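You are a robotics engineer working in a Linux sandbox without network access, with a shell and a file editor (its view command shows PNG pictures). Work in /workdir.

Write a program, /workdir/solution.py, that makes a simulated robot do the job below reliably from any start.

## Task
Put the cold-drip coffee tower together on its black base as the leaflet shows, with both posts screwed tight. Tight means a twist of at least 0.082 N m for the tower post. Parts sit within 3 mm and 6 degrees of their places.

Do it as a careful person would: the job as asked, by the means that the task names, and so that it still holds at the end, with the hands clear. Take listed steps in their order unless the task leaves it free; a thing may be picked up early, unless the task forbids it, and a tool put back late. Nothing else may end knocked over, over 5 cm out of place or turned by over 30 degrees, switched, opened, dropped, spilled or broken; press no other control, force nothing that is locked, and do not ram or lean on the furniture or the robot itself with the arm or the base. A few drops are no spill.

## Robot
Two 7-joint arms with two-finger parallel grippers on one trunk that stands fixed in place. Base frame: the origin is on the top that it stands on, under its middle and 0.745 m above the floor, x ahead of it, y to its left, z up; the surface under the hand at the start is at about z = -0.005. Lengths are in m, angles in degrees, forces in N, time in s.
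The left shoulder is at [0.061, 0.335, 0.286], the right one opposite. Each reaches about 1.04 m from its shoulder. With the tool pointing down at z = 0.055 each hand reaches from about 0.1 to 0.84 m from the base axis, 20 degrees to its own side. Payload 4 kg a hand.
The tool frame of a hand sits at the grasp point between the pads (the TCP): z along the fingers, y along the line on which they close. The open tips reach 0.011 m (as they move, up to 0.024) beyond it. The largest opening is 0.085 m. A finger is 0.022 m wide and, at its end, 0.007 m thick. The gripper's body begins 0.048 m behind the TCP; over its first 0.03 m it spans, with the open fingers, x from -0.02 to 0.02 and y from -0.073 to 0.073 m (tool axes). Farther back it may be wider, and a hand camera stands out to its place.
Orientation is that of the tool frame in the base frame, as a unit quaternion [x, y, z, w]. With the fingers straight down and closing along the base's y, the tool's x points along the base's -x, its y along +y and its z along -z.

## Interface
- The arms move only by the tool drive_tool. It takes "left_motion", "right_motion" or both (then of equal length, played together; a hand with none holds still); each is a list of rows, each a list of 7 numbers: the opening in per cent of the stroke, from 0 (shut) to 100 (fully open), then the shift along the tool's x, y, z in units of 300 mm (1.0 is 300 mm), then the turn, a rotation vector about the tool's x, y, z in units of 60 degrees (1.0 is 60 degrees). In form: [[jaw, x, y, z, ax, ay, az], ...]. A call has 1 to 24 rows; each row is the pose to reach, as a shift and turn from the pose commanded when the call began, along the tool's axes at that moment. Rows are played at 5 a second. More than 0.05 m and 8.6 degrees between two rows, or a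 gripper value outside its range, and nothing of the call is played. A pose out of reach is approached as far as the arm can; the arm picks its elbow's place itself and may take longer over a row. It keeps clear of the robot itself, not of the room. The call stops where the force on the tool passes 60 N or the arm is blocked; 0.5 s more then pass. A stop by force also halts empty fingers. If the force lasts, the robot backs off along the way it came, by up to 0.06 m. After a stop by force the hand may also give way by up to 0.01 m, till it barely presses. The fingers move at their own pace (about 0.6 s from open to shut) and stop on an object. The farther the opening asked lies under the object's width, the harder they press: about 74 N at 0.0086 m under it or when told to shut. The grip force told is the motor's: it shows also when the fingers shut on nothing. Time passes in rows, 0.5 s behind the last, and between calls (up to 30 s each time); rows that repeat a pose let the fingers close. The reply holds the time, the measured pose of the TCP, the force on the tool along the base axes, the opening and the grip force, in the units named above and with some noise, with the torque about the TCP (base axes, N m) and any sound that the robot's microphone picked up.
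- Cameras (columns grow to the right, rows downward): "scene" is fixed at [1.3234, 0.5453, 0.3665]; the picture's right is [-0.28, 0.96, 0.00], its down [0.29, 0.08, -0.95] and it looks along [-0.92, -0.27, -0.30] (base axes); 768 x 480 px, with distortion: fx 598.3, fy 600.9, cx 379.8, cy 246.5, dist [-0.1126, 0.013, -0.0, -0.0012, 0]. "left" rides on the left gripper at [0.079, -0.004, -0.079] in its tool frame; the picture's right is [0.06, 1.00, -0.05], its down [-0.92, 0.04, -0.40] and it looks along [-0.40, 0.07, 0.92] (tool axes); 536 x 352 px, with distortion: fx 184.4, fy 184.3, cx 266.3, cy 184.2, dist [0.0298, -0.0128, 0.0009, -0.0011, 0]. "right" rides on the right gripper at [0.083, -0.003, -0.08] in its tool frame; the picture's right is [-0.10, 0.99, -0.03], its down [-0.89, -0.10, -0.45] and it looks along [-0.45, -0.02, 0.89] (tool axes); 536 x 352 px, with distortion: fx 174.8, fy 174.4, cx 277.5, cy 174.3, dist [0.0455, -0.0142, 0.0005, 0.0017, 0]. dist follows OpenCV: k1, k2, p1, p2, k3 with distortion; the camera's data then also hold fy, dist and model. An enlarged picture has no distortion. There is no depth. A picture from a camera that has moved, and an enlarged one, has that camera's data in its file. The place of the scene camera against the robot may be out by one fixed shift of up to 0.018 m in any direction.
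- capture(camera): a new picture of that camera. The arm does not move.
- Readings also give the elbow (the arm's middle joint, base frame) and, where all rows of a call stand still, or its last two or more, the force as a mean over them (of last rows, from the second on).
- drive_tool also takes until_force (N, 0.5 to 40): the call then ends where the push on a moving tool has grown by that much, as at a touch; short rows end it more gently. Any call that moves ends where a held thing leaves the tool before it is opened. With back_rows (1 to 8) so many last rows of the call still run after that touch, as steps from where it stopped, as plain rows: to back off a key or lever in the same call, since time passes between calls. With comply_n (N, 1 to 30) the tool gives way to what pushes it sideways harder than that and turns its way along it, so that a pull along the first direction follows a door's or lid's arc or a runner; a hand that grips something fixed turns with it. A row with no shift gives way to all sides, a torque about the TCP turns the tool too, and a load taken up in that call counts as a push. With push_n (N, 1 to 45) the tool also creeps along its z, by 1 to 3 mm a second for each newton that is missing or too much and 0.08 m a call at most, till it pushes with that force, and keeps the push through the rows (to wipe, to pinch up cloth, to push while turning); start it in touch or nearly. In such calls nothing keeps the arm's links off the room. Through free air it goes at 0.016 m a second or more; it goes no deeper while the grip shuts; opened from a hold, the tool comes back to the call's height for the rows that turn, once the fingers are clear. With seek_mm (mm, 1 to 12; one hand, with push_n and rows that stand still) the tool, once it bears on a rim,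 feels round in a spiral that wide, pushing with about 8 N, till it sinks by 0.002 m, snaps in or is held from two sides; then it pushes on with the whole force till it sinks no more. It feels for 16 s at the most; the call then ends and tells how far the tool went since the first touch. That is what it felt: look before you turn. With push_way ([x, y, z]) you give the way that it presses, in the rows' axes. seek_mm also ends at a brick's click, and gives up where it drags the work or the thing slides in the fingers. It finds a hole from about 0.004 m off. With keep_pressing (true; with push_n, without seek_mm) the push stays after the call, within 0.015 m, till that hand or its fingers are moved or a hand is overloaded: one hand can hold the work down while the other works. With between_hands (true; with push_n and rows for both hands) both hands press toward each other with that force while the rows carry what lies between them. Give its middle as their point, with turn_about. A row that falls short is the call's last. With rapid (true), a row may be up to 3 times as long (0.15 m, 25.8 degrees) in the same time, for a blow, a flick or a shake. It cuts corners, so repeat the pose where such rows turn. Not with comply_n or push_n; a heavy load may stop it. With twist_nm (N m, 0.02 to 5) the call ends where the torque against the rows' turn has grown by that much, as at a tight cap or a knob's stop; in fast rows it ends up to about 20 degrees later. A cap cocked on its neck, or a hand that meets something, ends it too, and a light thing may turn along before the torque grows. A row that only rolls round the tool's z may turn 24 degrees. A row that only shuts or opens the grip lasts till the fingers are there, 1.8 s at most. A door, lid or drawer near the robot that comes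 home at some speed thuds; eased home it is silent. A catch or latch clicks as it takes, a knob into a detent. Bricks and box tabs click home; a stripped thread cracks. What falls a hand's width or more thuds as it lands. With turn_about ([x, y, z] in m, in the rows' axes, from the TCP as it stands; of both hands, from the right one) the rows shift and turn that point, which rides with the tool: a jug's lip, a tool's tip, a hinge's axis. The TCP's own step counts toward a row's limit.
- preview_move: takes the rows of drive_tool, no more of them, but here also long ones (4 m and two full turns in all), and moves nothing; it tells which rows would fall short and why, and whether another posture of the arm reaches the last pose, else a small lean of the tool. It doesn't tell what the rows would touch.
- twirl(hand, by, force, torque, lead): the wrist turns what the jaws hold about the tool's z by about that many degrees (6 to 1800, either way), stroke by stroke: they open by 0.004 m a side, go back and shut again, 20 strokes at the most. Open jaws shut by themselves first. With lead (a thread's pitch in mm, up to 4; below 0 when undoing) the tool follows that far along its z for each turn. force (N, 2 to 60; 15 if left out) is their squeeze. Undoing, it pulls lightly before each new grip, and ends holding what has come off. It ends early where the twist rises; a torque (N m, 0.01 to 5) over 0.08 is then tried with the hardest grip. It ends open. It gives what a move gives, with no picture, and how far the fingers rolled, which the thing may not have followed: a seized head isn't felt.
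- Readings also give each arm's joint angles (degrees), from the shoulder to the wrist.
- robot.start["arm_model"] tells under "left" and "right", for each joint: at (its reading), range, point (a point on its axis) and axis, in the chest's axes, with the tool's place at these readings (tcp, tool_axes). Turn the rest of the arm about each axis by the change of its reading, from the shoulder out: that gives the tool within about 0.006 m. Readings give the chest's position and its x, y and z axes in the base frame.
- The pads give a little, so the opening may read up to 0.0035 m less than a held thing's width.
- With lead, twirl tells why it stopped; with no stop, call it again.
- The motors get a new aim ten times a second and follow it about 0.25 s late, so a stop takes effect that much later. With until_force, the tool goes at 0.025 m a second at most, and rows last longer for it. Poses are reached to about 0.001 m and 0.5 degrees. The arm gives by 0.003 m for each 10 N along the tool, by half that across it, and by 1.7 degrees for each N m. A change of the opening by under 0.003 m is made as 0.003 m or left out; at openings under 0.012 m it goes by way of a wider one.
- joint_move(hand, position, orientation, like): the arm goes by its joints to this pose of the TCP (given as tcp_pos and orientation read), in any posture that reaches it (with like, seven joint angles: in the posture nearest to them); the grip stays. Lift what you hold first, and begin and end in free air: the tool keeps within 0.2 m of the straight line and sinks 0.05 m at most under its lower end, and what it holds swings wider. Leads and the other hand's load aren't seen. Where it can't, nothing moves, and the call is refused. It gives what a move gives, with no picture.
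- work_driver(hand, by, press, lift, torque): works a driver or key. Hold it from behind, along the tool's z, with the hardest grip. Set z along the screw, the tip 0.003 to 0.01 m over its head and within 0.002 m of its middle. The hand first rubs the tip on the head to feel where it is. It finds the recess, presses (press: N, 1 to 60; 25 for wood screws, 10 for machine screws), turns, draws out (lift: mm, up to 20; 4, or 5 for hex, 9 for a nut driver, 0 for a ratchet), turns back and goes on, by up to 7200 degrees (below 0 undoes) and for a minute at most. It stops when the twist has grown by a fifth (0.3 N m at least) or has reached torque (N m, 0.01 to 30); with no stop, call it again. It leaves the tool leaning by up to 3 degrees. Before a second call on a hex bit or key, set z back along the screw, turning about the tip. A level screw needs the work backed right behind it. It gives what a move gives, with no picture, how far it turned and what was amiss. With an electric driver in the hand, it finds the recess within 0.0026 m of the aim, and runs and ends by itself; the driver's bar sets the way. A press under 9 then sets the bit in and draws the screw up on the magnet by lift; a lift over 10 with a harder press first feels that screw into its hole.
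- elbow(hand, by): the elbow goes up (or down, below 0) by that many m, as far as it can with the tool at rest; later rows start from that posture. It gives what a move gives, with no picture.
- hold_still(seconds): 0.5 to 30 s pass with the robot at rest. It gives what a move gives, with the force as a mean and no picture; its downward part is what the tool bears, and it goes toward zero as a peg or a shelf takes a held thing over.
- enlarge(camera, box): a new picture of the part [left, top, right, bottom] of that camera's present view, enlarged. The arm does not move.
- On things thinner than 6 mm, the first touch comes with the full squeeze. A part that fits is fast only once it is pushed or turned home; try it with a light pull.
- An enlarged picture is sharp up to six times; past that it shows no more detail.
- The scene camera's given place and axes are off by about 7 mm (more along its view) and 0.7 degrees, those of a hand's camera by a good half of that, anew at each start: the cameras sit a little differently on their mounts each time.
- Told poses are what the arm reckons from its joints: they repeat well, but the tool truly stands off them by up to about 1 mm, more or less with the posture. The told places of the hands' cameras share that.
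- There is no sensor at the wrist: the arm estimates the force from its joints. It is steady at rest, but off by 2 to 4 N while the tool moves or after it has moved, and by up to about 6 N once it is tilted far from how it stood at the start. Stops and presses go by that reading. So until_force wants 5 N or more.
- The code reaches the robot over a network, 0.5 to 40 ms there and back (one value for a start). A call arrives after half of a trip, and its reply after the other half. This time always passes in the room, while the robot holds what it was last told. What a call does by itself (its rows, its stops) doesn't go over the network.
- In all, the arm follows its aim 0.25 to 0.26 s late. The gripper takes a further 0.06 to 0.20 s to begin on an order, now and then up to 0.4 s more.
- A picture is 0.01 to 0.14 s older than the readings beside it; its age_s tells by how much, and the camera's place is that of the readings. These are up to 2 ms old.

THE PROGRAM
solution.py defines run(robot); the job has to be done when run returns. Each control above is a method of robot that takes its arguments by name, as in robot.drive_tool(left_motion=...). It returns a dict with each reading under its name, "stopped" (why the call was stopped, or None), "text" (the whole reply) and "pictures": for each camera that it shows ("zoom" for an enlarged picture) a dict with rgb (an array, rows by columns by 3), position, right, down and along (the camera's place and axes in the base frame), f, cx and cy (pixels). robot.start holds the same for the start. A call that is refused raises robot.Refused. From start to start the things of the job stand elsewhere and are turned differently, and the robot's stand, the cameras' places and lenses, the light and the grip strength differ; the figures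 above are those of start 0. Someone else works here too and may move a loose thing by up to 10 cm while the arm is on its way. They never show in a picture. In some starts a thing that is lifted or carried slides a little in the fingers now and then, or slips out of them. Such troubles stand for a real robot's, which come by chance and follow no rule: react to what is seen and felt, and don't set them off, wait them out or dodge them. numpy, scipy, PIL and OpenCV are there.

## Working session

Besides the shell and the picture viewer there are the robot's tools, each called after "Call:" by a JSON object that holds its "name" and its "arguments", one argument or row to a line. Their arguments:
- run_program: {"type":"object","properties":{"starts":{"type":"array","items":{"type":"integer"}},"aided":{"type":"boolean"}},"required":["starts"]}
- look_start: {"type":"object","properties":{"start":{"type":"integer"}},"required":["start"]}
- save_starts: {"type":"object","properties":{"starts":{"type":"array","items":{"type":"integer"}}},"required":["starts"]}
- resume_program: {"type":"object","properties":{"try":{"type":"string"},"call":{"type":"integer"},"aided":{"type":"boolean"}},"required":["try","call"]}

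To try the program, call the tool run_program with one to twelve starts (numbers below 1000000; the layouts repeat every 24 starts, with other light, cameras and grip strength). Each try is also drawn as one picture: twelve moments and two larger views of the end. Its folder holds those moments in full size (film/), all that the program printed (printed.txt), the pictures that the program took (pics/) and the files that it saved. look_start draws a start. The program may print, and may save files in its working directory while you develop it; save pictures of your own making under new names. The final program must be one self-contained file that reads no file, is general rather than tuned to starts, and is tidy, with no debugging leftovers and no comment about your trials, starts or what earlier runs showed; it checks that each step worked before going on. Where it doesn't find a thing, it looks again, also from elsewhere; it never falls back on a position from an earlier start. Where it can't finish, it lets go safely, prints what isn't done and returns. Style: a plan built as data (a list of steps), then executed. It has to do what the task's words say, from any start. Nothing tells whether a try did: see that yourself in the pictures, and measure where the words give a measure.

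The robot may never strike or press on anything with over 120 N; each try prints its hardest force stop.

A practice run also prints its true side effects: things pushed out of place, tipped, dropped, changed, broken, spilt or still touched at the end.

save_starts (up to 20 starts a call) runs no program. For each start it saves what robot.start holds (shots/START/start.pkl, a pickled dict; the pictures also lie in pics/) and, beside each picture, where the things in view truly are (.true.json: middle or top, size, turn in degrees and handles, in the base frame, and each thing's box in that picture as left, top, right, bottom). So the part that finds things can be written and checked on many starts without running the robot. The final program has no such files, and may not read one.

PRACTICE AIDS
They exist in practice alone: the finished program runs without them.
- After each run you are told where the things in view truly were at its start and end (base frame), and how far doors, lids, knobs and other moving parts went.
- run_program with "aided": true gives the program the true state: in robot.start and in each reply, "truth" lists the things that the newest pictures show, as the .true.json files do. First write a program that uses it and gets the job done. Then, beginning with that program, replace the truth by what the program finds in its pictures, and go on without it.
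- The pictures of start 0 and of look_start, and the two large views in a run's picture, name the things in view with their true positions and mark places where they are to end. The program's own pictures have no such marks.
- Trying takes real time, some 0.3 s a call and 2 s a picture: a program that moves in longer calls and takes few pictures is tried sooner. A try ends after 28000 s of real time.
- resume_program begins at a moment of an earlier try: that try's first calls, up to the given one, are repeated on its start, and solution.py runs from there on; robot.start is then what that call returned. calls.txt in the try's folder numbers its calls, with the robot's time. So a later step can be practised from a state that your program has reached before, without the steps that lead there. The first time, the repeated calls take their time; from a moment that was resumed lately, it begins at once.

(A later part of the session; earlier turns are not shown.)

```bash
cd /workdir && cat src/60_bench* src/70_grasps*
```

```text
# ------------------------------------------------------------------- bench

# Each hand's survey: the place looked at along and across the base, and the tool's two leans and roll.
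SURVEY = {
    "left": [(-0.05, 0.04, 0, 0, 90), (0, 0.02, 0, 0, -90), (0.25, 0.03, -10, -20, -90), (-0.25, 0.03, 0, 15, -90)],
    "right": [(0.28, 0.05, 10, 0, 90), (0.05, 0, 0, 0, 180), (-0.08, 0, 0, 0, 0), (-0.25, 0.06, 30, 5, 90)],
}
CEILING = 0.28


def grid(xs, ys, zs):
    return np.stack(np.meshgrid(xs, ys, zs), -1).reshape(-1, 3)


def best_of(fits):
    return max(fits, key=lambda found: found.score * min(1, found.seen / 0.2))


class Bench:
    """What is known of the bench, and the ways to look at it and to move over it."""

    def __init__(self, rig):
        self.rig, self.floor = rig, CEILING
        self.fixed, self.loose, self.built = [], [], {}
        self.base = self.mat_colour = None
        self.chance = np.random.default_rng(0)

    def things(self, but=None):
        return [thing for thing in self.fixed + self.loose + list(self.built.values()) if thing is not but]

    def near(self, thing, but=None):
        """The things that may hide this one."""
        return [other for other in self.things(but or thing) if other.kind not in ("mat", "stick", "leaflet")
                and norm(other.middle - thing.middle) < 0.15 + other.extent]

    def travel(self, arm, goal):
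        """Go to a pose, passing over the loose parts, since any of them may have been moved."""
        for leg in route(arm, goal, self.things(), self.floor, self.floor + 0.1 if arm.held else CEILING):
            arm.follow(leg)

    def is_parked(self, arm):
        return norm(arm.tool[:3, 3] - arm.home[:3, 3]) < 0.02

    def park(self, arm):
        if not self.is_parked(arm):
            self.travel(arm, arm.home)

    def aim(self, arm, point, distance, wanted):
        """Bring the hand's camera to look at a point, if it can get there."""
        goal = nearest_free(arm, vantages(arm, point, distance), wanted, self.things(), CEILING)
        if goal is not None:
            self.travel(arm, goal)
        return goal is not None

    def area(self, pitch):
        """Points over the mat and the table round it."""
        points = grid(np.arange(0.05, 1.0, pitch), np.arange(-0.65, 0.7, pitch), self.base.pose[2, 3])
        u, v, _ = within(self.base.pose, points).T
        return points[(abs(u) < 0.47 + pitch / 2) & (abs(v - 0.03) < 0.26 + pitch / 2)]

    def holders(self, base):
        return [Thing(kind, base.pose @ shift(*np.multiply(at, base.scale)), base.scale) for kind, *at in HOLDERS]

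    def guess_base(self, pictures):
        """The base, roughly, from pictures of cameras that are not yet calibrated."""
        guesses = [Thing("base", shift(z=0.025) @ turn("z", yaw), 0.96 * MM) for yaw in range(0, 180, 6)]
        patches = [(x, y, 0.2) for x in (0.3, 0.7) for y in (-0.2, 0.2)]
        places = search(guesses, grains(pictures, (0.5, 0, 0), 3 * MM), patches, 8 * MM, 12)
        slack = dict(shifts=(6, 6, 6), turns=(0, 0, 3), doubt=5 * MM)
        rough = best_of(fit(place.at(place.pose @ turn("z", flip)), pictures, **slack)
                        for place in places for flip in (0, 180)).thing
        found = best_of(fit(Thing("base", rough.pose @ turn("z", flip), scale * MM), pictures, **slack)
                        for flip in (0, 180) for scale in (0.9, 0.93, 0.96, 0.99, 1.02))
        mat = fit(self.holders(found.thing)[0], pictures, (3, 3, 3), (0, 0, 1), doubt=5 * MM)
        return found.thing if found.score > 0.4 and mat.score > 0.12 else None

    def find_base(self, pictures):
        table = grid(np.arange(0.1, 0.9, 0.04), np.arange(-0.4, 0.4, 0.04), 0.02)
        self.base = self.guess_base(pictures)
        for arm in self.rig.arms.values():
            if self.base is None and self.aim(arm, (0.45, 0.3 * arm.shoulder[1], 0.02), 0.46, arm.home):
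                pictures = pictures + [arm.camera.mosaic(table)]
                self.park(arm)
                self.base = self.guess_base(pictures)
        if self.base is None:
            raise Trouble("the black base is not to be seen")

    def calibrate(self, pictures, things, anchors, doubts):
        """Fit the base and the things, then the cameras to them, with less doubt each round."""
        things = [self.base] + things
        for doubt in doubts:
            fits = [fit(thing, pictures, [1 + doubt] * 3, (0, 0, 0 if thing.shape.round else 0.3 + doubt / 2),
                        others=self.near(thing), doubt=doubt * MM) for thing in things]
            adjust([found for found in fits if found.score > 0.35 or found is fits[0]], anchors)
            for thing, found in zip(things, fits):
                thing.pose, thing.scale = found.thing.pose, fits[0].thing.scale

    def line_up(self, picture):
        """Shift a fixed camera across its view until it has the base in its place."""
        frame = pose(picture.pose[:3, :3], self.base.middle)
        starts = grid(np.arange(-32, 33, 8), np.arange(-32, 33, 8), 0) * MM @ frame[:3, :3].T
        found = best_of(fit(Group([self.base], shift(*start)), [picture], (3, 3, 6), (0.3, 0.3, 0.5), frame, starts=4)
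                        for start in starts)
        note("line up", found.score, np.round(step_between(frame, found.thing.pose @ frame) / ([MM] * 3 + [DEG] * 3), 2))
        picture.camera.fix = inv(picture.told) @ inv(found.thing.pose) @ picture.pose

    def follow_tower(self, pictures, hiding=()):
        """Measure the base anew, for it is loose; what is built goes with it."""
        others = self.near(self.base) + list(hiding)
        for spread in (0, 8, 25, 60):
            steps = self.chance.normal(size=(2 * spread + 1, 6)) * spread * (MM, MM, 0, 0, 0, DEG / 2)
            found = best_of(fit(self.base.at(nudged(self.base.pose, step)), pictures, (off, off, 0), (0, 0, 0.7 * off),
                                None, others, 0.7 * MM, 20, 600) for step in steps for off in (1, 5))
            note("  tower", found.score, found.seen, np.round(step_between(self.base.pose, found.thing.pose) / ([MM] * 3 + [DEG] * 3), 2))
            if found.quality > 0.68:
                moved = found.thing.pose @ inv(self.base.pose)
                for thing in [self.base, *self.built.values()]:
                    thing.pose = moved @ thing.pose
                return
        raise Trouble("the base is not where it was")

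    def anchor(self, picture):
        """The fit of a hand's open fingers in a picture of its own camera."""
        pads = Thing("pads", picture.told @ inv(picture.camera.mount) @ shift(y=0.28 * MM), MM)
        picture.blockers = picture.blockers[:0]
        starts = grid((-3, 0, 3), (-2, 2), (-3, 0, 3)) * MM
        found = best_of(fit(pads.at(pads.pose @ shift(*start)), [picture], (2, 2, 2), (0.3, 0.3, 0.3),
                            doubt=0.02 * MM, starts=20) for start in starts)
        return [found._replace(thing=pads)] if found.score > 0.72 else []

    def overview(self):
        room = grid(np.arange(0.1, 0.85, 0.04), np.arange(-0.42, 0.47, 0.04), (0, 0.12, 0.25))
        return self.rig.cameras["scene"].mosaic(room)

    def tour(self, arm, stray):
        """Pictures of the whole bench from one hand, from places that stray from the usual ones."""
        for view in SURVEY[arm.name]:
            u, v, side, ahead, roll = view + stray * self.chance.normal(size=5) * (0.04, 0.04, 10, 10, 20)
            wanted = self.base.pose @ turn("x", side) @ turn("y", ahead) @ turn("z", roll) @ turn("x", 180)
            if self.aim(arm, apply(self.base.pose, np.array([[u, v, 0]]))[0], 0.44, wanted):
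                yield arm.camera.mosaic(self.area(0.02))

    def survey(self):
        """Look over the whole bench with all cameras."""
        rig, fingers = self.rig, []
        first = [arm.camera.first_picture() for arm in rig.arms.values()]
        for arm in rig.arms.values():
            arm.drive(shift(z=max(0, CEILING + 0.08 - arm.tool[2, 3])) @ arm.tool)
        for arm in rig.arms.values():
            arm.swing(arm.home)
        pictures = [self.overview()]
        self.find_base(first + pictures)
        for arm in rig.arms.values():
            for picture in self.tour(arm, 0):
                if pictures[-1].camera is not arm.camera:
                    fingers.append(arm.camera.close_up(apply(arm.tool, SHAPES["pads"].points * MM)))
                pictures.append(picture)
            self.park(arm)
        self.study(pictures, fingers)

    def review(self, spot, hints=()):
        """Look over the bench again, most closely round a spot, and find what has moved."""
        pictures = [self.overview()]
        for arm in self.rig.arms.values():
            arm.opening = STROKE
            pictures += self.tour(arm, 1)
            self.park(arm)
        self.take_stock(pictures, spot, hints)

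    def take_stock(self, pictures, spot, hints):
        self.follow_tower(pictures)
        known = [self.refined(thing, pictures, thing) for thing in self.loose]
        self.loose = []
        self.accept(known, 0.8)
        self.locate(pictures, spot, known + [self.refined(hint, pictures) for hint in hints])

    def study(self, pictures, fingers):
        """Calibrate the cameras and find everything in the survey's pictures."""
        anchors = [found for picture in fingers for found in self.anchor(picture)]
        adjust([], anchors)
        self.calibrate([picture for picture in pictures if picture.camera.arm], [], anchors, (5, 2.5))
        for picture in pictures:
            if not picture.camera.arm:
                self.line_up(picture)
        self.calibrate(pictures, [], anchors, [2.5])
        anchors = [found for picture in fingers for found in self.anchor(picture)]
        for doubt in (2, 1.2, 0.7):
            self.calibrate(pictures, self.holders(self.base)[:5], anchors, [doubt])
        self.fixed = [self.base] + self.holders(self.base)
        self.floor = self.base.point(0, 0, TABLE_Z)[2]
        self.mat_colour = colour(fit(self.fixed[1], pictures, (1, 1, 1), (0, 0, 0)))
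        self.fixed.append(self.find_leaflet(pictures))
        self.locate(pictures, self.base.middle, [])
        self.calibrate(pictures, self.holders(self.base)[:5] + self.loose, anchors, (0.5, 0.3))
        self.fixed[1:-1] = self.holders(self.base)
        self.loose = [self.settled(thing) for thing in self.loose]

    def level(self, z):
        """A pose at x = y = 0, turned like the base and z of its millimetres over it."""
        return pose(self.base.pose[:3, :3], (0, 0, self.base.point(0, 0, z)[2]))

    def find_leaflet(self, pictures):
        scale, foot = self.base.scale, self.base.point(0, -210, 0)
        guesses = [Thing("leaflet", self.level(TABLE_Z) @ turn("z", yaw) @ turn("x", -60) @ shift(y=-150 * scale), scale)
                   for yaw in range(-20, 21, 2)]
        edges = grains(pictures, foot, 2.5 * MM)
        places = search(guesses, edges, [(*foot[:2], 0.13)], 5 * MM, 2)
        return best_of(fit(place, pictures, (4, 4, 1), (1, 0, 1), frame=pose(self.base.pose[:3, :3], place.middle))
                       for place in places).thing

    def guesses(self, kind, tilts, levels):
        """The part at x = y = 0, tilted to all sides and with its lowest point on each level."""
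        shape, things = SHAPES[kind], []
        for tilt, z in itertools.product(tilts, levels):
            count = int(np.clip(0.65 * shape.extent * (np.sin(tilt * DEG) if shape.round else 1), 1, 60))
            for yaw in np.arange(0, 360 if tilt else 180, 360 / count):
                thing = Thing(kind, self.level(z) @ turn("z", yaw) @ turn("x", tilt), self.base.scale)
                things.append(thing.at(shift(*-thing.middle[:2], thing.pose[2, 3] - thing.skin()[:, 2].min()) @ thing.pose))
        return things

    def rating(self, found):
        """About 1 for a true find, by its outline and its colour."""
        if found.seen < 0.25:
            return 0.0
        tint = colour(found) - self.mat_colour
        off = np.abs(np.array([tint.mean(), tint[0] - tint[1]]) - LOOKS[found.thing.kind]) / (0.35, 0.15)
        return found.quality - min(0.1 * np.maximum(off - 1, 0).sum(), 0.4) - 0.1 / (1 + 2 * found.seen)

    def overlaps(self, thing, depth):
        """Whether the thing would stand deeper than that in a known one, or round it."""
        for other in self.things():
            if other.kind not in ("mat", "stick") and norm(other.middle - thing.middle) < other.extent + thing.extent:
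                inside = min(other.distance(thing.skin()).min(), thing.distance(other.skin()).min()) < -depth
                apart = norm(other.middle - thing.middle) / thing.scale
                if inside or (other in self.loose and apart < max(other.shape.girth, thing.shape.girth) + 4):
                    return True
        return False

    def refined(self, thing, pictures, but=None):
        """Fit a rough guess again and again while that helps."""
        found, others = Fit(thing, 0.0, 0.0, []), self.near(thing, but)
        lean = min(5, 150 / thing.shape.extent)
        turns = (lean, lean, 0 if thing.shape.round else 2)
        for _ in range(3):
            frame = pose(found.thing.pose[:3, :3], found.thing.middle)
            again = fit(found.thing, pictures, (2.5, 2.5, 2.5), turns, frame, others, starts=6, most=150)
            gain, found = again.score - found.score, best_of([again, found])
            if gain < 0.03 or found.score < 0.27:
                break
        return found

    def settled(self, thing):
        """The thing set plumb, if it is so within what the cameras can tell."""
        if thing.kind in TWO_SIDED and thing.axis[2] < 0:
            thing = thing.at(thing.pose @ shift(z=thing.shape.top * thing.scale) @ turn("x", 180))
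        if angle(thing.axis, UP) > 90 / thing.shape.extent:
            return thing
        plumb = thing.at(aligned(thing.pose, UP))
        return plumb.at(shift(*thing.middle - plumb.middle) @ plumb.pose)

    def missing(self):
        """How many parts of each kind are neither built in nor known to lie about."""
        return (Counter(step.kind for step in PLAN if step.action == "put")
                - Counter(thing.kind for thing in [*self.loose, *self.built.values()]))

    def accept(self, fits, least):
        """Take the best fits of missing parts for true, down to that rating."""
        for found in sorted(fits, key=self.rating, reverse=True):
            if self.rating(found) > least and found.thing.kind in self.missing() and not self.overlaps(found.thing, 3 * MM):
                self.loose.append(self.settled(found.thing))
                note("found", found.thing.kind, self.rating(found), np.round(found.thing.middle / MM), angle(found.thing.axis, UP))

    def locate(self, pictures, spot, fits):
        """Look for the missing parts: standing, then lying, and then at any tilt round the spot."""
        spots = self.area(0.14)
        shelves = [step.z + SHAPES[step.kind].top for step in PLAN if step.name in self.built and "shelf" in step.kind]
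        for way, least in (("standing", 0.8), ("standing", 0.8), ("lying", 0.72), ("any", 0.58)):
            if way == "any":
                spots = spots[np.argsort(norm(spots - spot))[:6]]
            edges = self.missing() and grains(pictures, spots.mean(0), (2 if way == "standing" else 3) * MM, self.things())
            for kind, count in self.missing().items():
                shape = SHAPES[kind]
                tilts, levels, pitch = {
                    "standing": ([0], [MAT_Z, TABLE_Z], 4) if shape.round else ([0], [MAT_Z + 12], 7),
                    "lying": ([0, 15, *shape.rests()], [MAT_Z - 3, 1], 7),
                    "any": (range(0, 181, 15), [MAT_Z - 3, 1, *shelves], 7)}[way]
                places = search(self.guesses(kind, tilts, levels), edges, [(x, y, 0.07) for x, y, _ in spots], pitch * MM, 20)
                places = [place for place in places if not self.overlaps(place, 6 * MM)][:3 + 2 * count]
                fits = fits + [self.refined(place, pictures) for place in places]
            self.accept(fits, least)


# ------------------------------------------------------------------ grasps

# Where a part may be gripped: half its width there, the height at which the pads
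# hold it, the lowest that they reach, and how much worse that is than the best grip.
GRIPS = {
    "post": [(6.6, 211, 193, 0), (9.5, 96, 78, 2)],
    "cork pad": [(28.9, 10.5, 5.8, 0)],
    "tamper": [(13.9, 43, 32, 0)],
    "carafe": [(26.9, 58, 47, 0)],
    "funnel": [(27.9, 15.5, 10, 0)],
    "dark shelf": [(28, 4, -2, 0), (28, 5.5, 1.8, 0.5)],
    "cup": [(27, 56, 45, 0)],
    "basket": [(28, 47.5, 42, 0)],
    "spreader": [(26.9, 14.5, 10, 0)],
    "pale shelf": [(28, 4, -4, 0), (28, 5.5, 1.8, 1)],
    "valve": [(20.8, 43, 34, 0)],
    "knob": [(10.9, 13, 5, 0)],
    "flask": [(28, 73, 62, 0)],
    "lid": [(9.8, 23.5, 17.5, 0)],
}
TILTS = [0] + [way * tilt for tilt in (7, 15, 23, 31, 39, 46, 53, 61, 69, 78) for way in (1, -1)]
REACH_IN, LET_GO = (13 * MM, 7 * MM), 8 * MM

Grasp = namedtuple("Grasp", "pose width tilt cost")
Choice = namedtuple("Choice", "thing arm grasp spin opening seat cost")


def grasps(thing):
    """Poses of the tool in the part's frame, the deepest and most upright first."""
    options = []
    offsets = [0] if thing.shape.round else [0, -10, 10, -15, 15, -20, 20, -30, 30, -42, 42]
    for (half, hold, low, cost), tilt, offset in itertools.product(GRIPS[thing.kind], TILTS, offsets):
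        width, drop = 2 * half * thing.scale, (hold - low) * thing.scale
        sine, cosine = abs(np.sin(tilt * DEG)) + 1e-9, np.cos(tilt * DEG)
        inset = min(11 * MM, drop / (2 * sine))
        bites = [(inset, min(18 * MM, (drop - inset * sine) / cosine), 0)]
        if angle(thing.axis, UP) > 30:
            bites.append((min(14 * MM, (drop - 3.5 * MM * cosine) / sine), 3.5 * MM, 3))
        for from_side, from_tip, shallow in bites:
            tool = (shift(offset * thing.scale, 0, hold * thing.scale) @ turn("y", 180 + tilt)
                    @ shift(np.sign(tilt) * (11 * MM - from_side), 0, from_tip - finger_tip(width)))
            options.append(Grasp(tool, width, tilt, cost + shallow + abs(tilt) / 25 + abs(offset) / 50))
    return sorted(options, key=lambda grasp: grasp.cost)


def spins(thing):
    """The turns about its axis that leave a part as it is."""
    return turn("z", np.arange(0, 360, 10 if thing.shape.round else 180))


def strain(arm, tools, widths, rise, obstacles, floor):
    """How awkward it is to work at each tool pose and to rise from it; infinite where it cannot be done."""
    joints, _, spare = arm.posture(tools)
    spare = np.minimum(spare, arm.posture(shift(z=rise) @ tools)[2])
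    slant = np.abs(tools[:, 2, 1])
    costs, able = np.full(len(tools), np.inf), (spare > 0) & (slant < 0.22)
    if able.any():
        fingers = clearance(carried(tools[able], np.vstack([finger_spheres(w) for w in widths])), obstacles, floor)
        body = clearance(arm.spheres(tools[able], max(widths))[:, len(finger_spheres(0)):],
                         obstacles + robot_lumps(arm)[:len(COLUMNS)], floor)
        cost = (3 * np.exp(-fingers / (2.5 * MM)) + 6 * np.exp(-body / (7 * MM)) + 3 * np.exp(-spare[able] / 8)
                + 6 * slant[able] + np.abs(joints[able, 6]) / 400 + np.abs(joints[able, 4]) / 150)
        costs[able] = np.where((fingers > 0.5 * MM) & (body > 1.5 * MM), cost, np.inf)
    return costs


def easiest_seat(bench, arm, thing, grasp, seats, rise, most):
    """Of seats given with their costs, the least awkward one, turned to suit the grasp, and its cost."""
    best, turns = None, spins(thing)
    for seat, cost in seats:
        if cost < most:
            costs = cost + strain(arm, seat @ turns @ grasp.pose, (grasp.width, grasp.width + LET_GO), rise,
                                  bench.things(thing), bench.floor)
            if costs.min() < most:
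                best, most = seat @ turns[costs.argmin()], costs.min()
    return best, most


def choose(bench, thing, seats, rise, whim, most_tilt=90):
    """The least awkward arm and grasp that take the part to one of the seats; whim varies the choice."""
    obstacles, turns = bench.things(thing), spins(thing)
    best = Choice(thing, None, None, None, None, None, np.inf)
    for grasp, arm in itertools.product(grasps(thing), bench.rig.arms.values()):
        cost = grasp.cost + 0.3 * bench.is_parked(arm) + whim * bench.chance.random()
        body = carried(thing.pose @ grasp.pose, body_spheres(grasp.width, arm.camera.mount))
        if cost > best.cost or abs(grasp.tilt) > most_tilt or clearance(body, [thing], -1) < 0:
            continue
        picks = np.array([strain(arm, thing.pose @ turns @ grasp.pose, (grasp.width, grasp.width + gap), 0.06,
                                 obstacles, bench.floor) + 1.5 * k for k, gap in enumerate(REACH_IN)])
        cost += picks.min()
        if cost < best.cost:
            gap, spin = np.unravel_index(picks.argmin(), picks.shape)
            seat, more = easiest_seat(bench, arm, thing, grasp, seats, rise, best.cost - cost)
            if seat is not None:
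                best = Choice(thing, arm, grasp, turns[spin], grasp.width + REACH_IN[gap], seat, cost + more)
    return best
```

```bash
cd /workdir && cat src/80_build* src/90_run*; cat tmp/mk.py tmp/dev_main.py tmp/ed.py
```

```text
# ---------------------------------------------------------------- building

TOUCH, SQUEEZE = 6.0, 7 * MM
TORQUE, PITCH, HOLD_DOWN = 0.15, 1.25, 15.0
ATTEMPTS = 7
# Where a part that has caught on a rim is tried next, in millimetres.
TRIES = [(0, 0), (0, 0), (0.5, 0), (-0.5, 0), (0, 0.5), (0, -0.5), (0.8, 0.8), (-0.8, -0.8), (0.8, -0.8), (-0.8, 0.8)]


class Builder:
    """Carries out the steps of the plan."""

    def __init__(self, bench):
        self.bench, self.rig = bench, bench.rig
        self.attempt = 0

    def seat(self, step):
        """The part as the plan wants it."""
        base = self.bench.base
        return Thing(step.kind, base.pose @ shift(*np.multiply((step.x, step.y, step.z), base.scale)), base.scale)

    def sight(self, arm, thing):
        """Measure a part from the hand that is about to take it."""
        picture = arm.camera.close_up(thing.skin())
        lean = 0.1 if angle(thing.axis, UP) < 0.3 else 1.5
        found = fit(thing, [picture], (2, 2, 0.5), (lean, lean, 0 if thing.shape.round else 1),
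                    others=self.bench.near(thing), doubt=0.05 * MM)
        note("  sight", found.score, found.seen, self.bench.rating(found), np.round((found.thing.middle - thing.middle) / MM, 1))
        if found.quality < 0.62:
            raise Trouble("it is not where it was")
        thing.pose = found.thing.pose

    def over(self, arm, tool, thing):
        """The tool's pose raised until the fingers clear the thing."""
        tips = carried(tool, finger_spheres(arm.opening))[:, 2].min()
        return shift(z=max(0, thing.bounds[1][2] + 18 * MM - tips)) @ tool

    def reach(self, arm, thing, hold, opening):
        """Bring the open fingers round a part; hold is the tool's pose in its frame."""
        self.bench.park(self.rig.other(arm))
        arm.opening = opening
        self.bench.travel(arm, self.over(arm, thing.pose @ hold, thing))
        self.sight(arm, thing)
        arm.drive(shift(z=-8 * MM) @ self.over(arm, thing.pose @ hold, thing))
        arm.ease(thing.pose @ hold)
        self.sight(arm, thing)
        arm.settle(thing.pose @ hold, (0, 0, 0), 0.4 * MM, 0.5)

    def pick(self, choice):
        thing, arm, width = choice.thing, choice.arm, choice.grasp.width
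        thing.pose = thing.pose @ choice.spin
        self.reach(arm, thing, choice.grasp.pose, choice.opening)
        arm.grip(width - SQUEEZE)
        note("  grip", arm.width / MM, width / MM)
        if abs(arm.width - width + MM) > 2.5 * MM:
            arm.grip(choice.opening)
            raise Trouble("the fingers have not closed on it")
        self.bench.loose.remove(thing)
        arm.held = thing.at(inv(arm.tool) @ thing.pose)
        arm.lift(55 * MM)

    def views(self, arm, step, part, height):
        """Pictures of a part at its seat, each set right by the guides at that height over it.

        Also returns the drift: how the hand's camera sees the guides moved.
        """
        bench, seat = self.bench, self.seat(step)
        guides = [bench.built.get(name, bench.base) for name in step.guides]
        rim = shift(z=height) @ seat.pose
        low = part.shape.skin[:150, 2]
        points = np.vstack([part.skin()[low < 120], seat.at(rim).skin()[low < 20]])
        others = [other for other in bench.near(part) + [part] if other not in guides]
        pictures, drifts = [], []
        for camera in (arm.camera, self.rig.cameras["scene"]):
            picture = camera.close_up(points, 14 * MM)
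            if camera.arm:
                slack = (1.5, 1.5, 0.8), (0.1, 0.1, 0.3), rim
            else:
                slack = (1.5, 1.5, 0), (0, 0, 0), pose(picture.pose[:3, :3], rim[:3, 3])
            found = fit(Group(guides), [picture], *slack, others, 0.05 * MM, most=900)
            note("  anchor", camera.name, found.score, found.seen, np.round(step_between(rim, found.thing.pose @ rim) / ([MM] * 3 + [DEG] * 3), 2))
            if found.score > 0.33:
                picture.nudge = inv(picture.pose) @ inv(found.thing.pose) @ picture.pose
                pictures.append(picture)
                drifts.append(found.thing.pose)
            elif camera.arm:
                raise Trouble("its seat is not to be seen")
        return pictures, drifts[0]

    def weigh_up(self, arm, pictures, tool):
        """Measure how the part lies in the fingers; tool is the hand's pose as the pictures have it."""
        load = arm.held.at(tool @ arm.held.pose)
        lean, twist = min(1, 50 / load.shape.extent), 0 if load.shape.round else 0.4
        frame = aligned(tool @ shift(z=finger_tip(arm.width) - 8 * MM), -load.axis)
        slides = shift(z=-np.arange(0, min(load.shape.top / 3, 35), 6) * MM)
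        firm, *slid = (fit(load.at(slide @ load.pose), pictures, (0.8 * k, 0.7, 0.6 * k), (0.3, lean * k, twist), frame,
                           self.bench.near(load), 0.05 * MM, 10 * k, 900)
                       for k, slide in [(1, slides[0])] + [(5, slide) for slide in slides])
        found = best_of(slid) if best_of(slid).score > firm.score + 0.04 else firm
        held = found.thing.at(inv(tool) @ found.thing.pose)
        note("  held", firm.score, best_of(slid).score, found.seen, np.round(step_between(arm.held.pose, held.pose) / ([MM] * 3 + [DEG] * 3), 2))
        if found.quality < 0.55:
            raise Trouble("it is not in the fingers as it was")
        arm.held = held

    def measure(self, arm, step, rim):
        """Measure the held part against its seat; returns the seat as this arm has to aim for it."""
        pictures, drift = self.views(arm, step, arm.load, rim)
        self.weigh_up(arm, pictures, inv(drift) @ arm.tool)
        seat = self.seat(step).pose
        guide = self.bench.built.get(step.guides[0])
        if guide and guide.kind != "post":
            seat = shift(*(guide.middle - seat[:3, 3])[:2]) @ seat
        return drift @ seat

    def tool_for(self, arm, seat, height):
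        """The pose, turned the least from the present one, that holds the part so high over the seat."""
        load = arm.load.pose
        if arm.held.shape.round:
            lean = max(angle(load[:3, 2], seat[:3, 2]), 1e-6)
            axes = aligned(load, seat[:3, 2] + (load[:3, 2] - seat[:3, 2]) * min(1, 0.4 / lean))
        else:
            axes = seat @ turn("z", 0 if load[:3, 0] @ seat[:3, 0] > 0 else 180)
        return pose(axes[:3, :3], seat[:3, 3] + height * UP) @ inv(arm.held.pose)

    def lower(self, arm, seat, height, stride=1.1 * MM, force=TOUCH):
        """Go down until the part is at that height over the seat or touches; returns by how much it is short."""
        stopped = arm.drive(shift(z=seat[2, 3] + height - arm.load.pose[2, 3]) @ arm.tool, stride, until_force=force)
        note("  lower", height / MM, np.round((arm.load.pose[:3, 3] - seat[:3, 3]) / MM, 2), bool(stopped), arm.force)
        return arm.load.pose[2, 3] - seat[2, 3] - height

    def pass_rim(self, arm, step, seat, rim, goal):
        """Get the part past a rim and down to a height, lifting and measuring it again wherever it catches."""
        for x, y in np.multiply(TRIES, MM):
            target = self.tool_for(arm, seat, rim + 2.5 * MM) @ shift(x, y)
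            arm.settle(target, arm.held.pose[:3, 3], 0.15 * MM, 1 if arm.held.shape.round else 0.12)
            if rim - goal < 12 * MM:
                short = self.lower(arm, seat, goal - 2 * MM) - 2 * MM
            elif (short := self.lower(arm, seat, rim - 7 * MM)) < 3.5 * MM:
                self.lower(arm, seat, goal + 3 * MM, 3.3 * MM, 10)
                short = self.lower(arm, seat, goal - 2 * MM) - 2 * MM
            if short < 2.2 * MM:
                return seat
            arm.lift(seat[2, 3] + rim + 5 * MM - arm.load.pose[2, 3])
            seat = self.measure(arm, step, rim)
        raise Trouble("it catches on its way down")

    def watch_base(self, arm):
        cameras = (arm.camera, self.rig.cameras["scene"])
        self.bench.follow_tower([camera.close_up(self.bench.base.skin(), 25 * MM) for camera in cameras],
                                [arm.load] if arm.held else [])

    def place(self, step, choice):
        bench, arm, seat = self.bench, choice.arm, self.seat(step).pose
        rims, short = np.multiply(step.rims, arm.held.scale), choice.seat[2, 3] - seat[2, 3]
        near = rims[0] + 18 * MM
        top = max(thing.bounds[1][2] for thing in [bench.base, *bench.built.values()]) - seat[2, 3]
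        clear = near + 20 * MM if step.kind == "post" else max(near, top + 12 * MM)
        aside = shift(y=0 if arm.held.extent < 0.07 else arm.held.shape.girth * arm.held.scale + 10 * MM)
        bench.travel(arm, shift(z=clear - short) @ choice.seat @ choice.grasp.pose @ aside)
        self.watch_base(arm)
        if clear > near + 10 * MM:
            self.weigh_up(arm, [arm.camera.close_up(arm.load.skin())], arm.tool)
            target = self.tool_for(arm, self.seat(step).pose, near)
            gap = clearance(arm.spheres(shift(z=short - near) @ target), bench.things(), bench.floor)
            note("  gap", gap / MM)
            if gap < -0.5 * MM:
                raise Trouble("the hand would touch the tower")
            arm.ease(shift(z=clear - near) @ target @ aside)
            arm.ease(target @ aside)
        seat = self.measure(arm, step, rims[0])
        for rim, goal in zip(rims, [*rims[1:] + 6 * MM, short]):
            seat = self.pass_rim(arm, step, seat, rim, goal)
        arm.held = None
        bench.built[step.name] = self.seat(step)
        try:
            arm.grip(choice.grasp.width + LET_GO)
            self.inspect(arm, step)
        except Trouble:
            bench.loose.append(bench.built.pop(step.name))
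            raise

    def sits(self, thing, step):
        """Whether the thing is the step's part, on its seat."""
        seat = self.seat(step)
        off = thing.middle - seat.middle
        ends = 0 if thing.shape.round else abs(thing.pose[:3, 0] @ seat.pose[:3, 1]) * thing.extent
        return thing.kind == step.kind and max(norm(off[:2]), off[2], ends) < 2.8 * MM and angle(thing.axis, UP) < 5

    def inspect(self, arm, step):
        """Draw the hand back and see how the part sits."""
        part = self.bench.built[step.name]
        arm.drive(self.over(arm, arm.tool, part), 10 * MM)
        self.watch_base(arm)
        pictures, _ = self.views(arm, step, part, 0)
        lean, twist = min(1, 50 / part.shape.extent), 0 if part.shape.round else 0.5
        snug, askew = (fit(part, pictures, (k, k, k), (k * lean, k * lean, twist), part.pose, self.bench.near(part),
                           0.1 * MM, 10 * k, 900) for k in (1, 4))
        found = askew if askew.score > snug.score + 0.08 else snug
        note("  sits", snug.score, askew.score, found.seen, np.round(step_between(self.seat(step).pose, found.thing.pose) / ([MM] * 3 + [DEG] * 3), 2))
        if found.quality < 0.55 or not self.sits(found.thing, step):
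            raise Trouble("it does not sit as it should")
        if step.kind != "post":
            part.pose = shift(*(found.thing.middle - part.middle)[:2]) @ part.pose

    def free_places(self, thing):
        """Places near the base, with their costs, where a part can stand for a while."""
        bench = self.bench
        holders = {holder.kind: holder for holder in bench.fixed}
        if thing.kind == "valve":
            return [(holders["sleeve"].pose @ shift(z=3.5 * MM), 0)]
        mat = holders["mat"]
        spots = apply(mat.pose, grid(np.arange(-360, 361, 40), np.arange(-120, 121, 40), mat.shape.top) * mat.scale)
        room = np.c_[spots + 10 * MM * UP, np.full(len(spots), thing.shape.radius * thing.scale + 15 * MM)]
        gaps = clearance(room[:, None], [other for other in bench.things(thing) if other is not mat], -1)
        costs = 5 * norm(spots - bench.base.middle) - gaps / (10 * MM) + 3
        return [(pose(mat.pose[:3, :3], spots[k]), costs[k]) for k in np.argsort(costs)[:8] if gaps[k] > -10 * MM]

    def set_down(self, arm):
        """Stand what the hand holds on a free place."""
        bench, grasp = self.bench, Grasp(inv(arm.held.pose), arm.width, 0, 0)
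        place, _ = easiest_seat(bench, arm, arm.held, grasp, self.free_places(arm.held), 0.06, np.inf)
        if place is None:
            raise Trouble("there is no place to put it down")
        bench.travel(arm, shift(z=50 * MM) @ place @ grasp.pose)
        if self.lower(arm, place, 3 * MM, 3.3 * MM) < 2 * MM:
            self.lower(arm, place, -15 * MM)
        bench.loose.append(arm.held.at(place))
        arm.held = None
        arm.grip(grasp.width + LET_GO)
        arm.drive(self.over(arm, arm.tool, bench.loose[-1]), 10 * MM)

    def best_choice(self, kind, seats_for, rise):
        choices = [choose(self.bench, thing, seats_for(thing), rise, max(0, self.attempt - 1))
                   for thing in self.bench.loose if thing.kind == kind]
        if not choices:
            raise Trouble("it is not to be seen")
        return min(choices, key=lambda choice: choice.cost)

    def put(self, step):
        """Bring a part to its seat, by way of a free place if no one grasp serves."""
        bench, seat = self.bench, self.seat(step)
        for thing in bench.loose:
            if self.sits(thing, step):
                note(step.name, "is there")
                bench.loose.remove(thing)
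                bench.built[step.name] = seat
                return
        seats = [(shift(z=short * MM) @ seat.pose, short / 8) for short in step.short]
        for _ in range(2):
            choice = self.best_choice(step.kind, lambda thing: seats, step.rims[0] * seat.scale + 0.03)
            if choice.arm:
                note(step.name, choice.arm.name, choice.grasp.tilt, choice.grasp.pose[0, 3] / MM, choice.cost)
                self.pick(choice)
                self.place(step, choice)
                return
            choice = self.best_choice(step.kind, self.free_places, 0.06)
            if not choice.arm:
                break
            note(step.name, "by a free place", choice.arm.name, choice.grasp.tilt, choice.cost)
            self.pick(choice)
            self.set_down(choice.arm)
        raise Trouble("there is no way to take it")

    def hold_down(self, arm):
        """Press the base down with shut fingers, clear of the other hand as it turns."""
        bench, other = self.bench, self.rig.other(arm)
        wrist = other.tool[:3, 3] - HAND * other.tool[:3, 2]
        swept = np.vstack([chain(other.tool[:3, 3] + 0.04 * UP, wrist, 0.09, 6), chain(wrist, other.elbow, 0.12, 5),
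                           np.r_[other.tool[:3, 3] + 0.13 * UP, 0.14]])
        axes = np.array([turn("z", heading) @ turn("y", 180 + tilt)
                         for heading in range(0, 360, 20) for tilt in (-50, -35, -20, 20, 35, 50)])
        tips = carried(axes, finger_spheres(0))
        lowest = tips[np.arange(len(axes)), tips[..., 2].argmin(1)]
        spots = apply(bench.base.pose, grid((-80, -15, 15, 50, 80), (-55, 5, 55), 0) * bench.base.scale)
        levers = norm((spots - other.tool[:3, 3])[:, :2])
        tools = pose(axes[:, :3, :3], spots[:, None] - lowest[:, :3] + (lowest[:, 3:] + 4 * MM) * UP).reshape(-1, 4, 4)
        costs = strain(arm, tools, [0], 0.1, bench.things() + [Lump(swept)], bench.floor)
        costs += np.repeat(0.25 / levers, len(axes))
        note("  hold down", arm.name, costs.min(), np.round(within(bench.base.pose, tools[costs.argmin(), :3, 3]) / MM), angle(tools[costs.argmin(), :3, 2], -UP))
        if costs.min() == np.inf:
            raise Trouble("the other hand cannot hold the base")
        arm.grip(0)
        bench.travel(arm, shift(z=40 * MM) @ tools[costs.argmin()])
        arm.ease(tools[costs.argmin()])
        arm.follow([arm.aim] * 8, push_n=HOLD_DOWN, push_way=(-arm.tool[2, :3]).tolist(), keep_pressing=True)

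    def tighten(self, step):
        """Screw a post down until it takes the torque again without turning on."""
        bench = self.bench
        post = bench.built[step.name]
        choice = choose(bench, post, [(post.pose, 0)], 0.06, 3 * self.attempt, 0)
        if not choice.arm:
            raise Trouble("no hand can reach it from above")
        arm, helper = choice.arm, self.rig.other(choice.arm)
        note("tighten", arm.name)
        self.reach(arm, post, choice.spin @ choice.grasp.pose, choice.opening)
        self.hold_down(helper)
        for _ in range(7):
            rolled, reached = arm.twirl(by=900, force=20, torque=TORQUE, lead=PITCH)
            if reached and rolled < 75:
                break
        else:
            raise Trouble("it does not come tight")
        post.pose = self.seat(step).pose
        helper.lift(30 * MM)
        bench.park(helper)
        arm.grip(choice.opening)
        self.inspect(arm, step)

    def stand_back(self):
        """Put down what the hands hold and draw them clear of the bench."""
        for arm in sorted(self.rig.arms.values(), key=lambda arm: -arm.tool[2, 3]):
            if arm.held:
                self.set_down(arm)
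            self.bench.park(arm)

    def carry_out(self, step):
        """Do a step, looking over the bench anew after each trouble."""
        for self.attempt in range(ATTEMPTS):
            try:
                if self.attempt:
                    spot = min(self.rig.arms.values(), key=self.bench.is_parked).tool[:3, 3]
                    self.stand_back()
                    self.bench.review(spot, [self.seat(step)])
                getattr(self, step.action)(step)
                return
            except Trouble as trouble:
                print(f"{step.action} {step.name}: {trouble}")
                note("TROUBLE", step.name, trouble)
        raise Trouble(f"{ATTEMPTS} attempts have failed")


def run(robot):
    bench = Bench(Rig(robot))
    builder, steps = Builder(bench), list(PLAN)
    try:
        bench.survey()
        if bench.missing():
            bench.review(bench.base.middle)
        while steps:
            builder.carry_out(steps[0])
            steps.pop(0)
        print("The tower is built.")
    except Trouble as trouble:
        print(f"Stopped, as {trouble}. Not done:", ", ".join(f"{step.action} {step.name}" for step in steps))
    try:
        builder.stand_back()
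    except Trouble as trouble:
        print(f"The hands are not clear: {trouble}")
"""python tmp/mk.py [until=STEP] [run=NNN_startS step=STEP] [final]"""
import sys,glob,pickle,zlib,base64,numpy as np
o=dict(a.split('=') if '=' in a else (a,1) for a in sys.argv[1:])
src=''.join(open(f).read() for f in sorted(glob.glob('/workdir/src/[0-9]*.py')))
if 'final' in o:
    import re
    open('/workdir/solution.py','w').write(re.sub(r'(?m)^ *note\(.*\n','',src)); sys.exit()
ck=None
if 'run' in o:
    f=open(glob.glob('/workdir/runs/%s*/rec.pkl'%o['run'])[0],'rb')
    while 1:
        r=pickle.load(f)
        if r[0]=='start': st=r[1]
        if r[0]=='state' and r[1]==o['step']: break
    for p in st['pictures'].values(): p['rgb']=np.zeros_like(p['rgb'])
    ck=base64.b64encode(zlib.compress(pickle.dumps((st,r[2])))).decode(); print('resume at call',r[2]['call'])
extra=open(o['extra']).read() if 'extra' in o else ''
open('/workdir/solution.py','w').write(src+'\nCKPT=%r\nUNTIL=%r\n'%(ck,o.get('until'))+extra+open('/workdir/tmp/dev_main.py').read())


# ===== development harness =====
import pickle as _pk, time as _tm, base64 as _b64, traceback as _tb, zlib as _zl
np.set_printoptions(precision=2, suppress=True, linewidth=200)
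_S = dict(n=0, t=0.0, log=None, rec=None, pics={}, t0=_tm.time(), on=False, bench=None, tag='')
def note(*a):
    print('[%d %.0fs %.0fr]' % (_S['n'], _S['t'], _tm.time() - _S['t0']), *[('%.2f' % x if isinstance(x, (float, np.floating)) else x) for x in a], file=_S['log'], flush=True)
def _th(t): return ('G', [_th(x) for x in t.things], t.pose) if isinstance(t, Group) else (t.kind, t.pose.copy(), t.scale)
def _put(*a): _pk.dump(a, _S['rec']); _S['rec'].flush()
def _pid(p):
    if not hasattr(p, '_id'):
        p._id = len(_S['pics']); _S['pics'][p._id] = 1
        _put('pic', p._id, dict(camera=p.camera.name, told=p.told, f=p.f, centre=p.centre, png=cv2.imencode('.png', p.rgb)[1].tobytes(), covered=np.packbits(p.covered), blockers=p.blockers, mount=p.camera.mount, call=_S['n']))
    return p._id, p.camera.fix.copy(), p.nudge.copy()
_fit = fit
def fit(thing, pictures, shifts, turns, frame=None, others=(), doubt=0.3 * MM, starts=10, most=300):
    f = _fit(thing, pictures, shifts, turns, frame, others, doubt, starts, most)
    if _S['on']:
        import sys
        who = sys._getframe(1).f_code.co_name
        k = 1
        while who in ('<genexpr>', '<listcomp>', 'best_of'): k += 1; who = sys._getframe(k).f_code.co_name
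        _put('fit', dict(call=_S['n'], who=who, step=_S['tag'], thing=_th(thing), pics=[_pid(p) for p in pictures], shifts=shifts, turns=turns, frame=frame, others=[_th(o) for o in others], doubt=doubt, starts=starts, most=most, out=_th(f.thing), score=f.score, seen=f.seen))
    return f
def _state(b):
    return dict(call=_S['n'], fixed=[_th(t) for t in b.fixed], loose=[_th(t) for t in b.loose], built={k: _th(t) for k, t in b.built.items()},
                more={k: v for k, v in vars(b).items() if k in ('floor', 'mat_colour')},
                fix={k: c.fix for k, c in b.rig.cameras.items()}, opening={k: a.opening for k, a in b.rig.arms.items()})
_study = Bench.study
def _study2(self, pictures, fingers):
    _put('survey', [_pid(p) for p in pictures], [_pid(p) for p in fingers], _th(self.base))
    _study(self, pictures, fingers)
Bench.study = _study2
_stock = Bench.take_stock
def _stock2(self, pictures, spot, hints):
    _put('stock', dict(_state(self), pics=[_pid(p) for p in pictures], spot=spot, hints=[_th(h) for h in hints]))
    _S['on'] = False
    try: _stock(self, pictures, spot, hints)
    finally: _S['on'] = True
Bench.take_stock = _stock2
_survey = Bench.survey
def _survey2(b):
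    _S['bench'] = b
    if CKPT is None or _S['on']:
        _survey(b)
    else:
        d = _S['ck']
        b.fixed = [Thing(*t) for t in d['fixed']]; b.loose = [Thing(*t) for t in d['loose']]; b.built = {k: Thing(*t) for k, t in d['built'].items()}
        b.base = b.fixed[0]; vars(b).update(d['more'])
        for k, c in b.rig.cameras.items(): c.fix = d['fix'][k]
        for k, a in b.rig.arms.items(): a.opening = d['opening'][k]
        b.rig.call('hold_still', seconds=0.5)
        for a in b.rig.arms.values(): a.aim = a.tool
    _S['on'] = True
    note('scale', b.base.scale / MM * 100)
Bench.survey = _survey2
_carry = Builder.carry_out
class _Done(BaseException): pass
def _carry2(self, step):
    tag = step.name if step.action == 'put' else 'tighten ' + step.name
    if CKPT is not None and not _S['tag'] and tag != _S['ck']['step']: return
    _S['tag'] = tag; _put('state', tag, dict(_state(self.bench), step=tag))
    if tag == UNTIL: raise _Done()
    return _carry(self, step)
Builder.carry_out = _carry2
class _Robot:
    def __init__(s, r, start): s.r, s.start, s.Refused = r, start, r.Refused
    def __getattr__(s, name):
        def call(**k):
            out = getattr(s.r, name)(**k); _S['n'] += 1; _S['t'] = out.get('t', _S['t'])
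            if name != 'enlarge':
                print('[%d]' % _S['n'], name, {a: (len(b), np.round(np.multiply(b[-1], [0.85, 300, 300, 300, 60, 60, 60]), 2).tolist()) if a.endswith('motion') else b for a, b in k.items()}, '\n   ', out['text'].replace('\n', ' | '), file=_S['txt'], flush=True)
            return out
        return call
_run = run
def run(robot):
    _S.update(log=open('log.txt', 'w'), txt=open('replies.txt', 'w'), rec=open('rec.pkl', 'wb'), t0=_tm.time())
    start = robot.start
    if CKPT is not None:
        start, _S['ck'] = _pk.loads(_zl.decompress(_b64.b64decode(CKPT))); _S['n'] = _S['ck']['call']
    _put('start', start)
    try: _run(_Robot(robot, start))
    except _Done: pass
    except Exception:
        note(_tb.format_exc()); print(_S['tag'], _tb.format_exc().splitlines()[-1])
    print('calls %d sim %.0fs real %.0fs' % (_S['n'], _S['t'], _tm.time() - _S['t0']))
def sub(path,*pairs):
    p='/workdir/src/'+path if not path.startswith('/') else path
    import glob
    p=glob.glob(p+'*')[0]; s=open(p).read()
    for a,b in zip(pairs[::2],pairs[1::2]):
        if isinstance(a,tuple):
            assert s.count(a[0])==1,(a[0],s.count(a[0])); i=s.index(a[0]); j=s.index(a[1],i+len(a[0])) if a[1] else len(s); s=s[:i]+b+s[j:]
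        else:
            assert s.count(a)==1,(a,s.count(a)); s=s.replace(a,b)
    open(p,'w').write(s)
```

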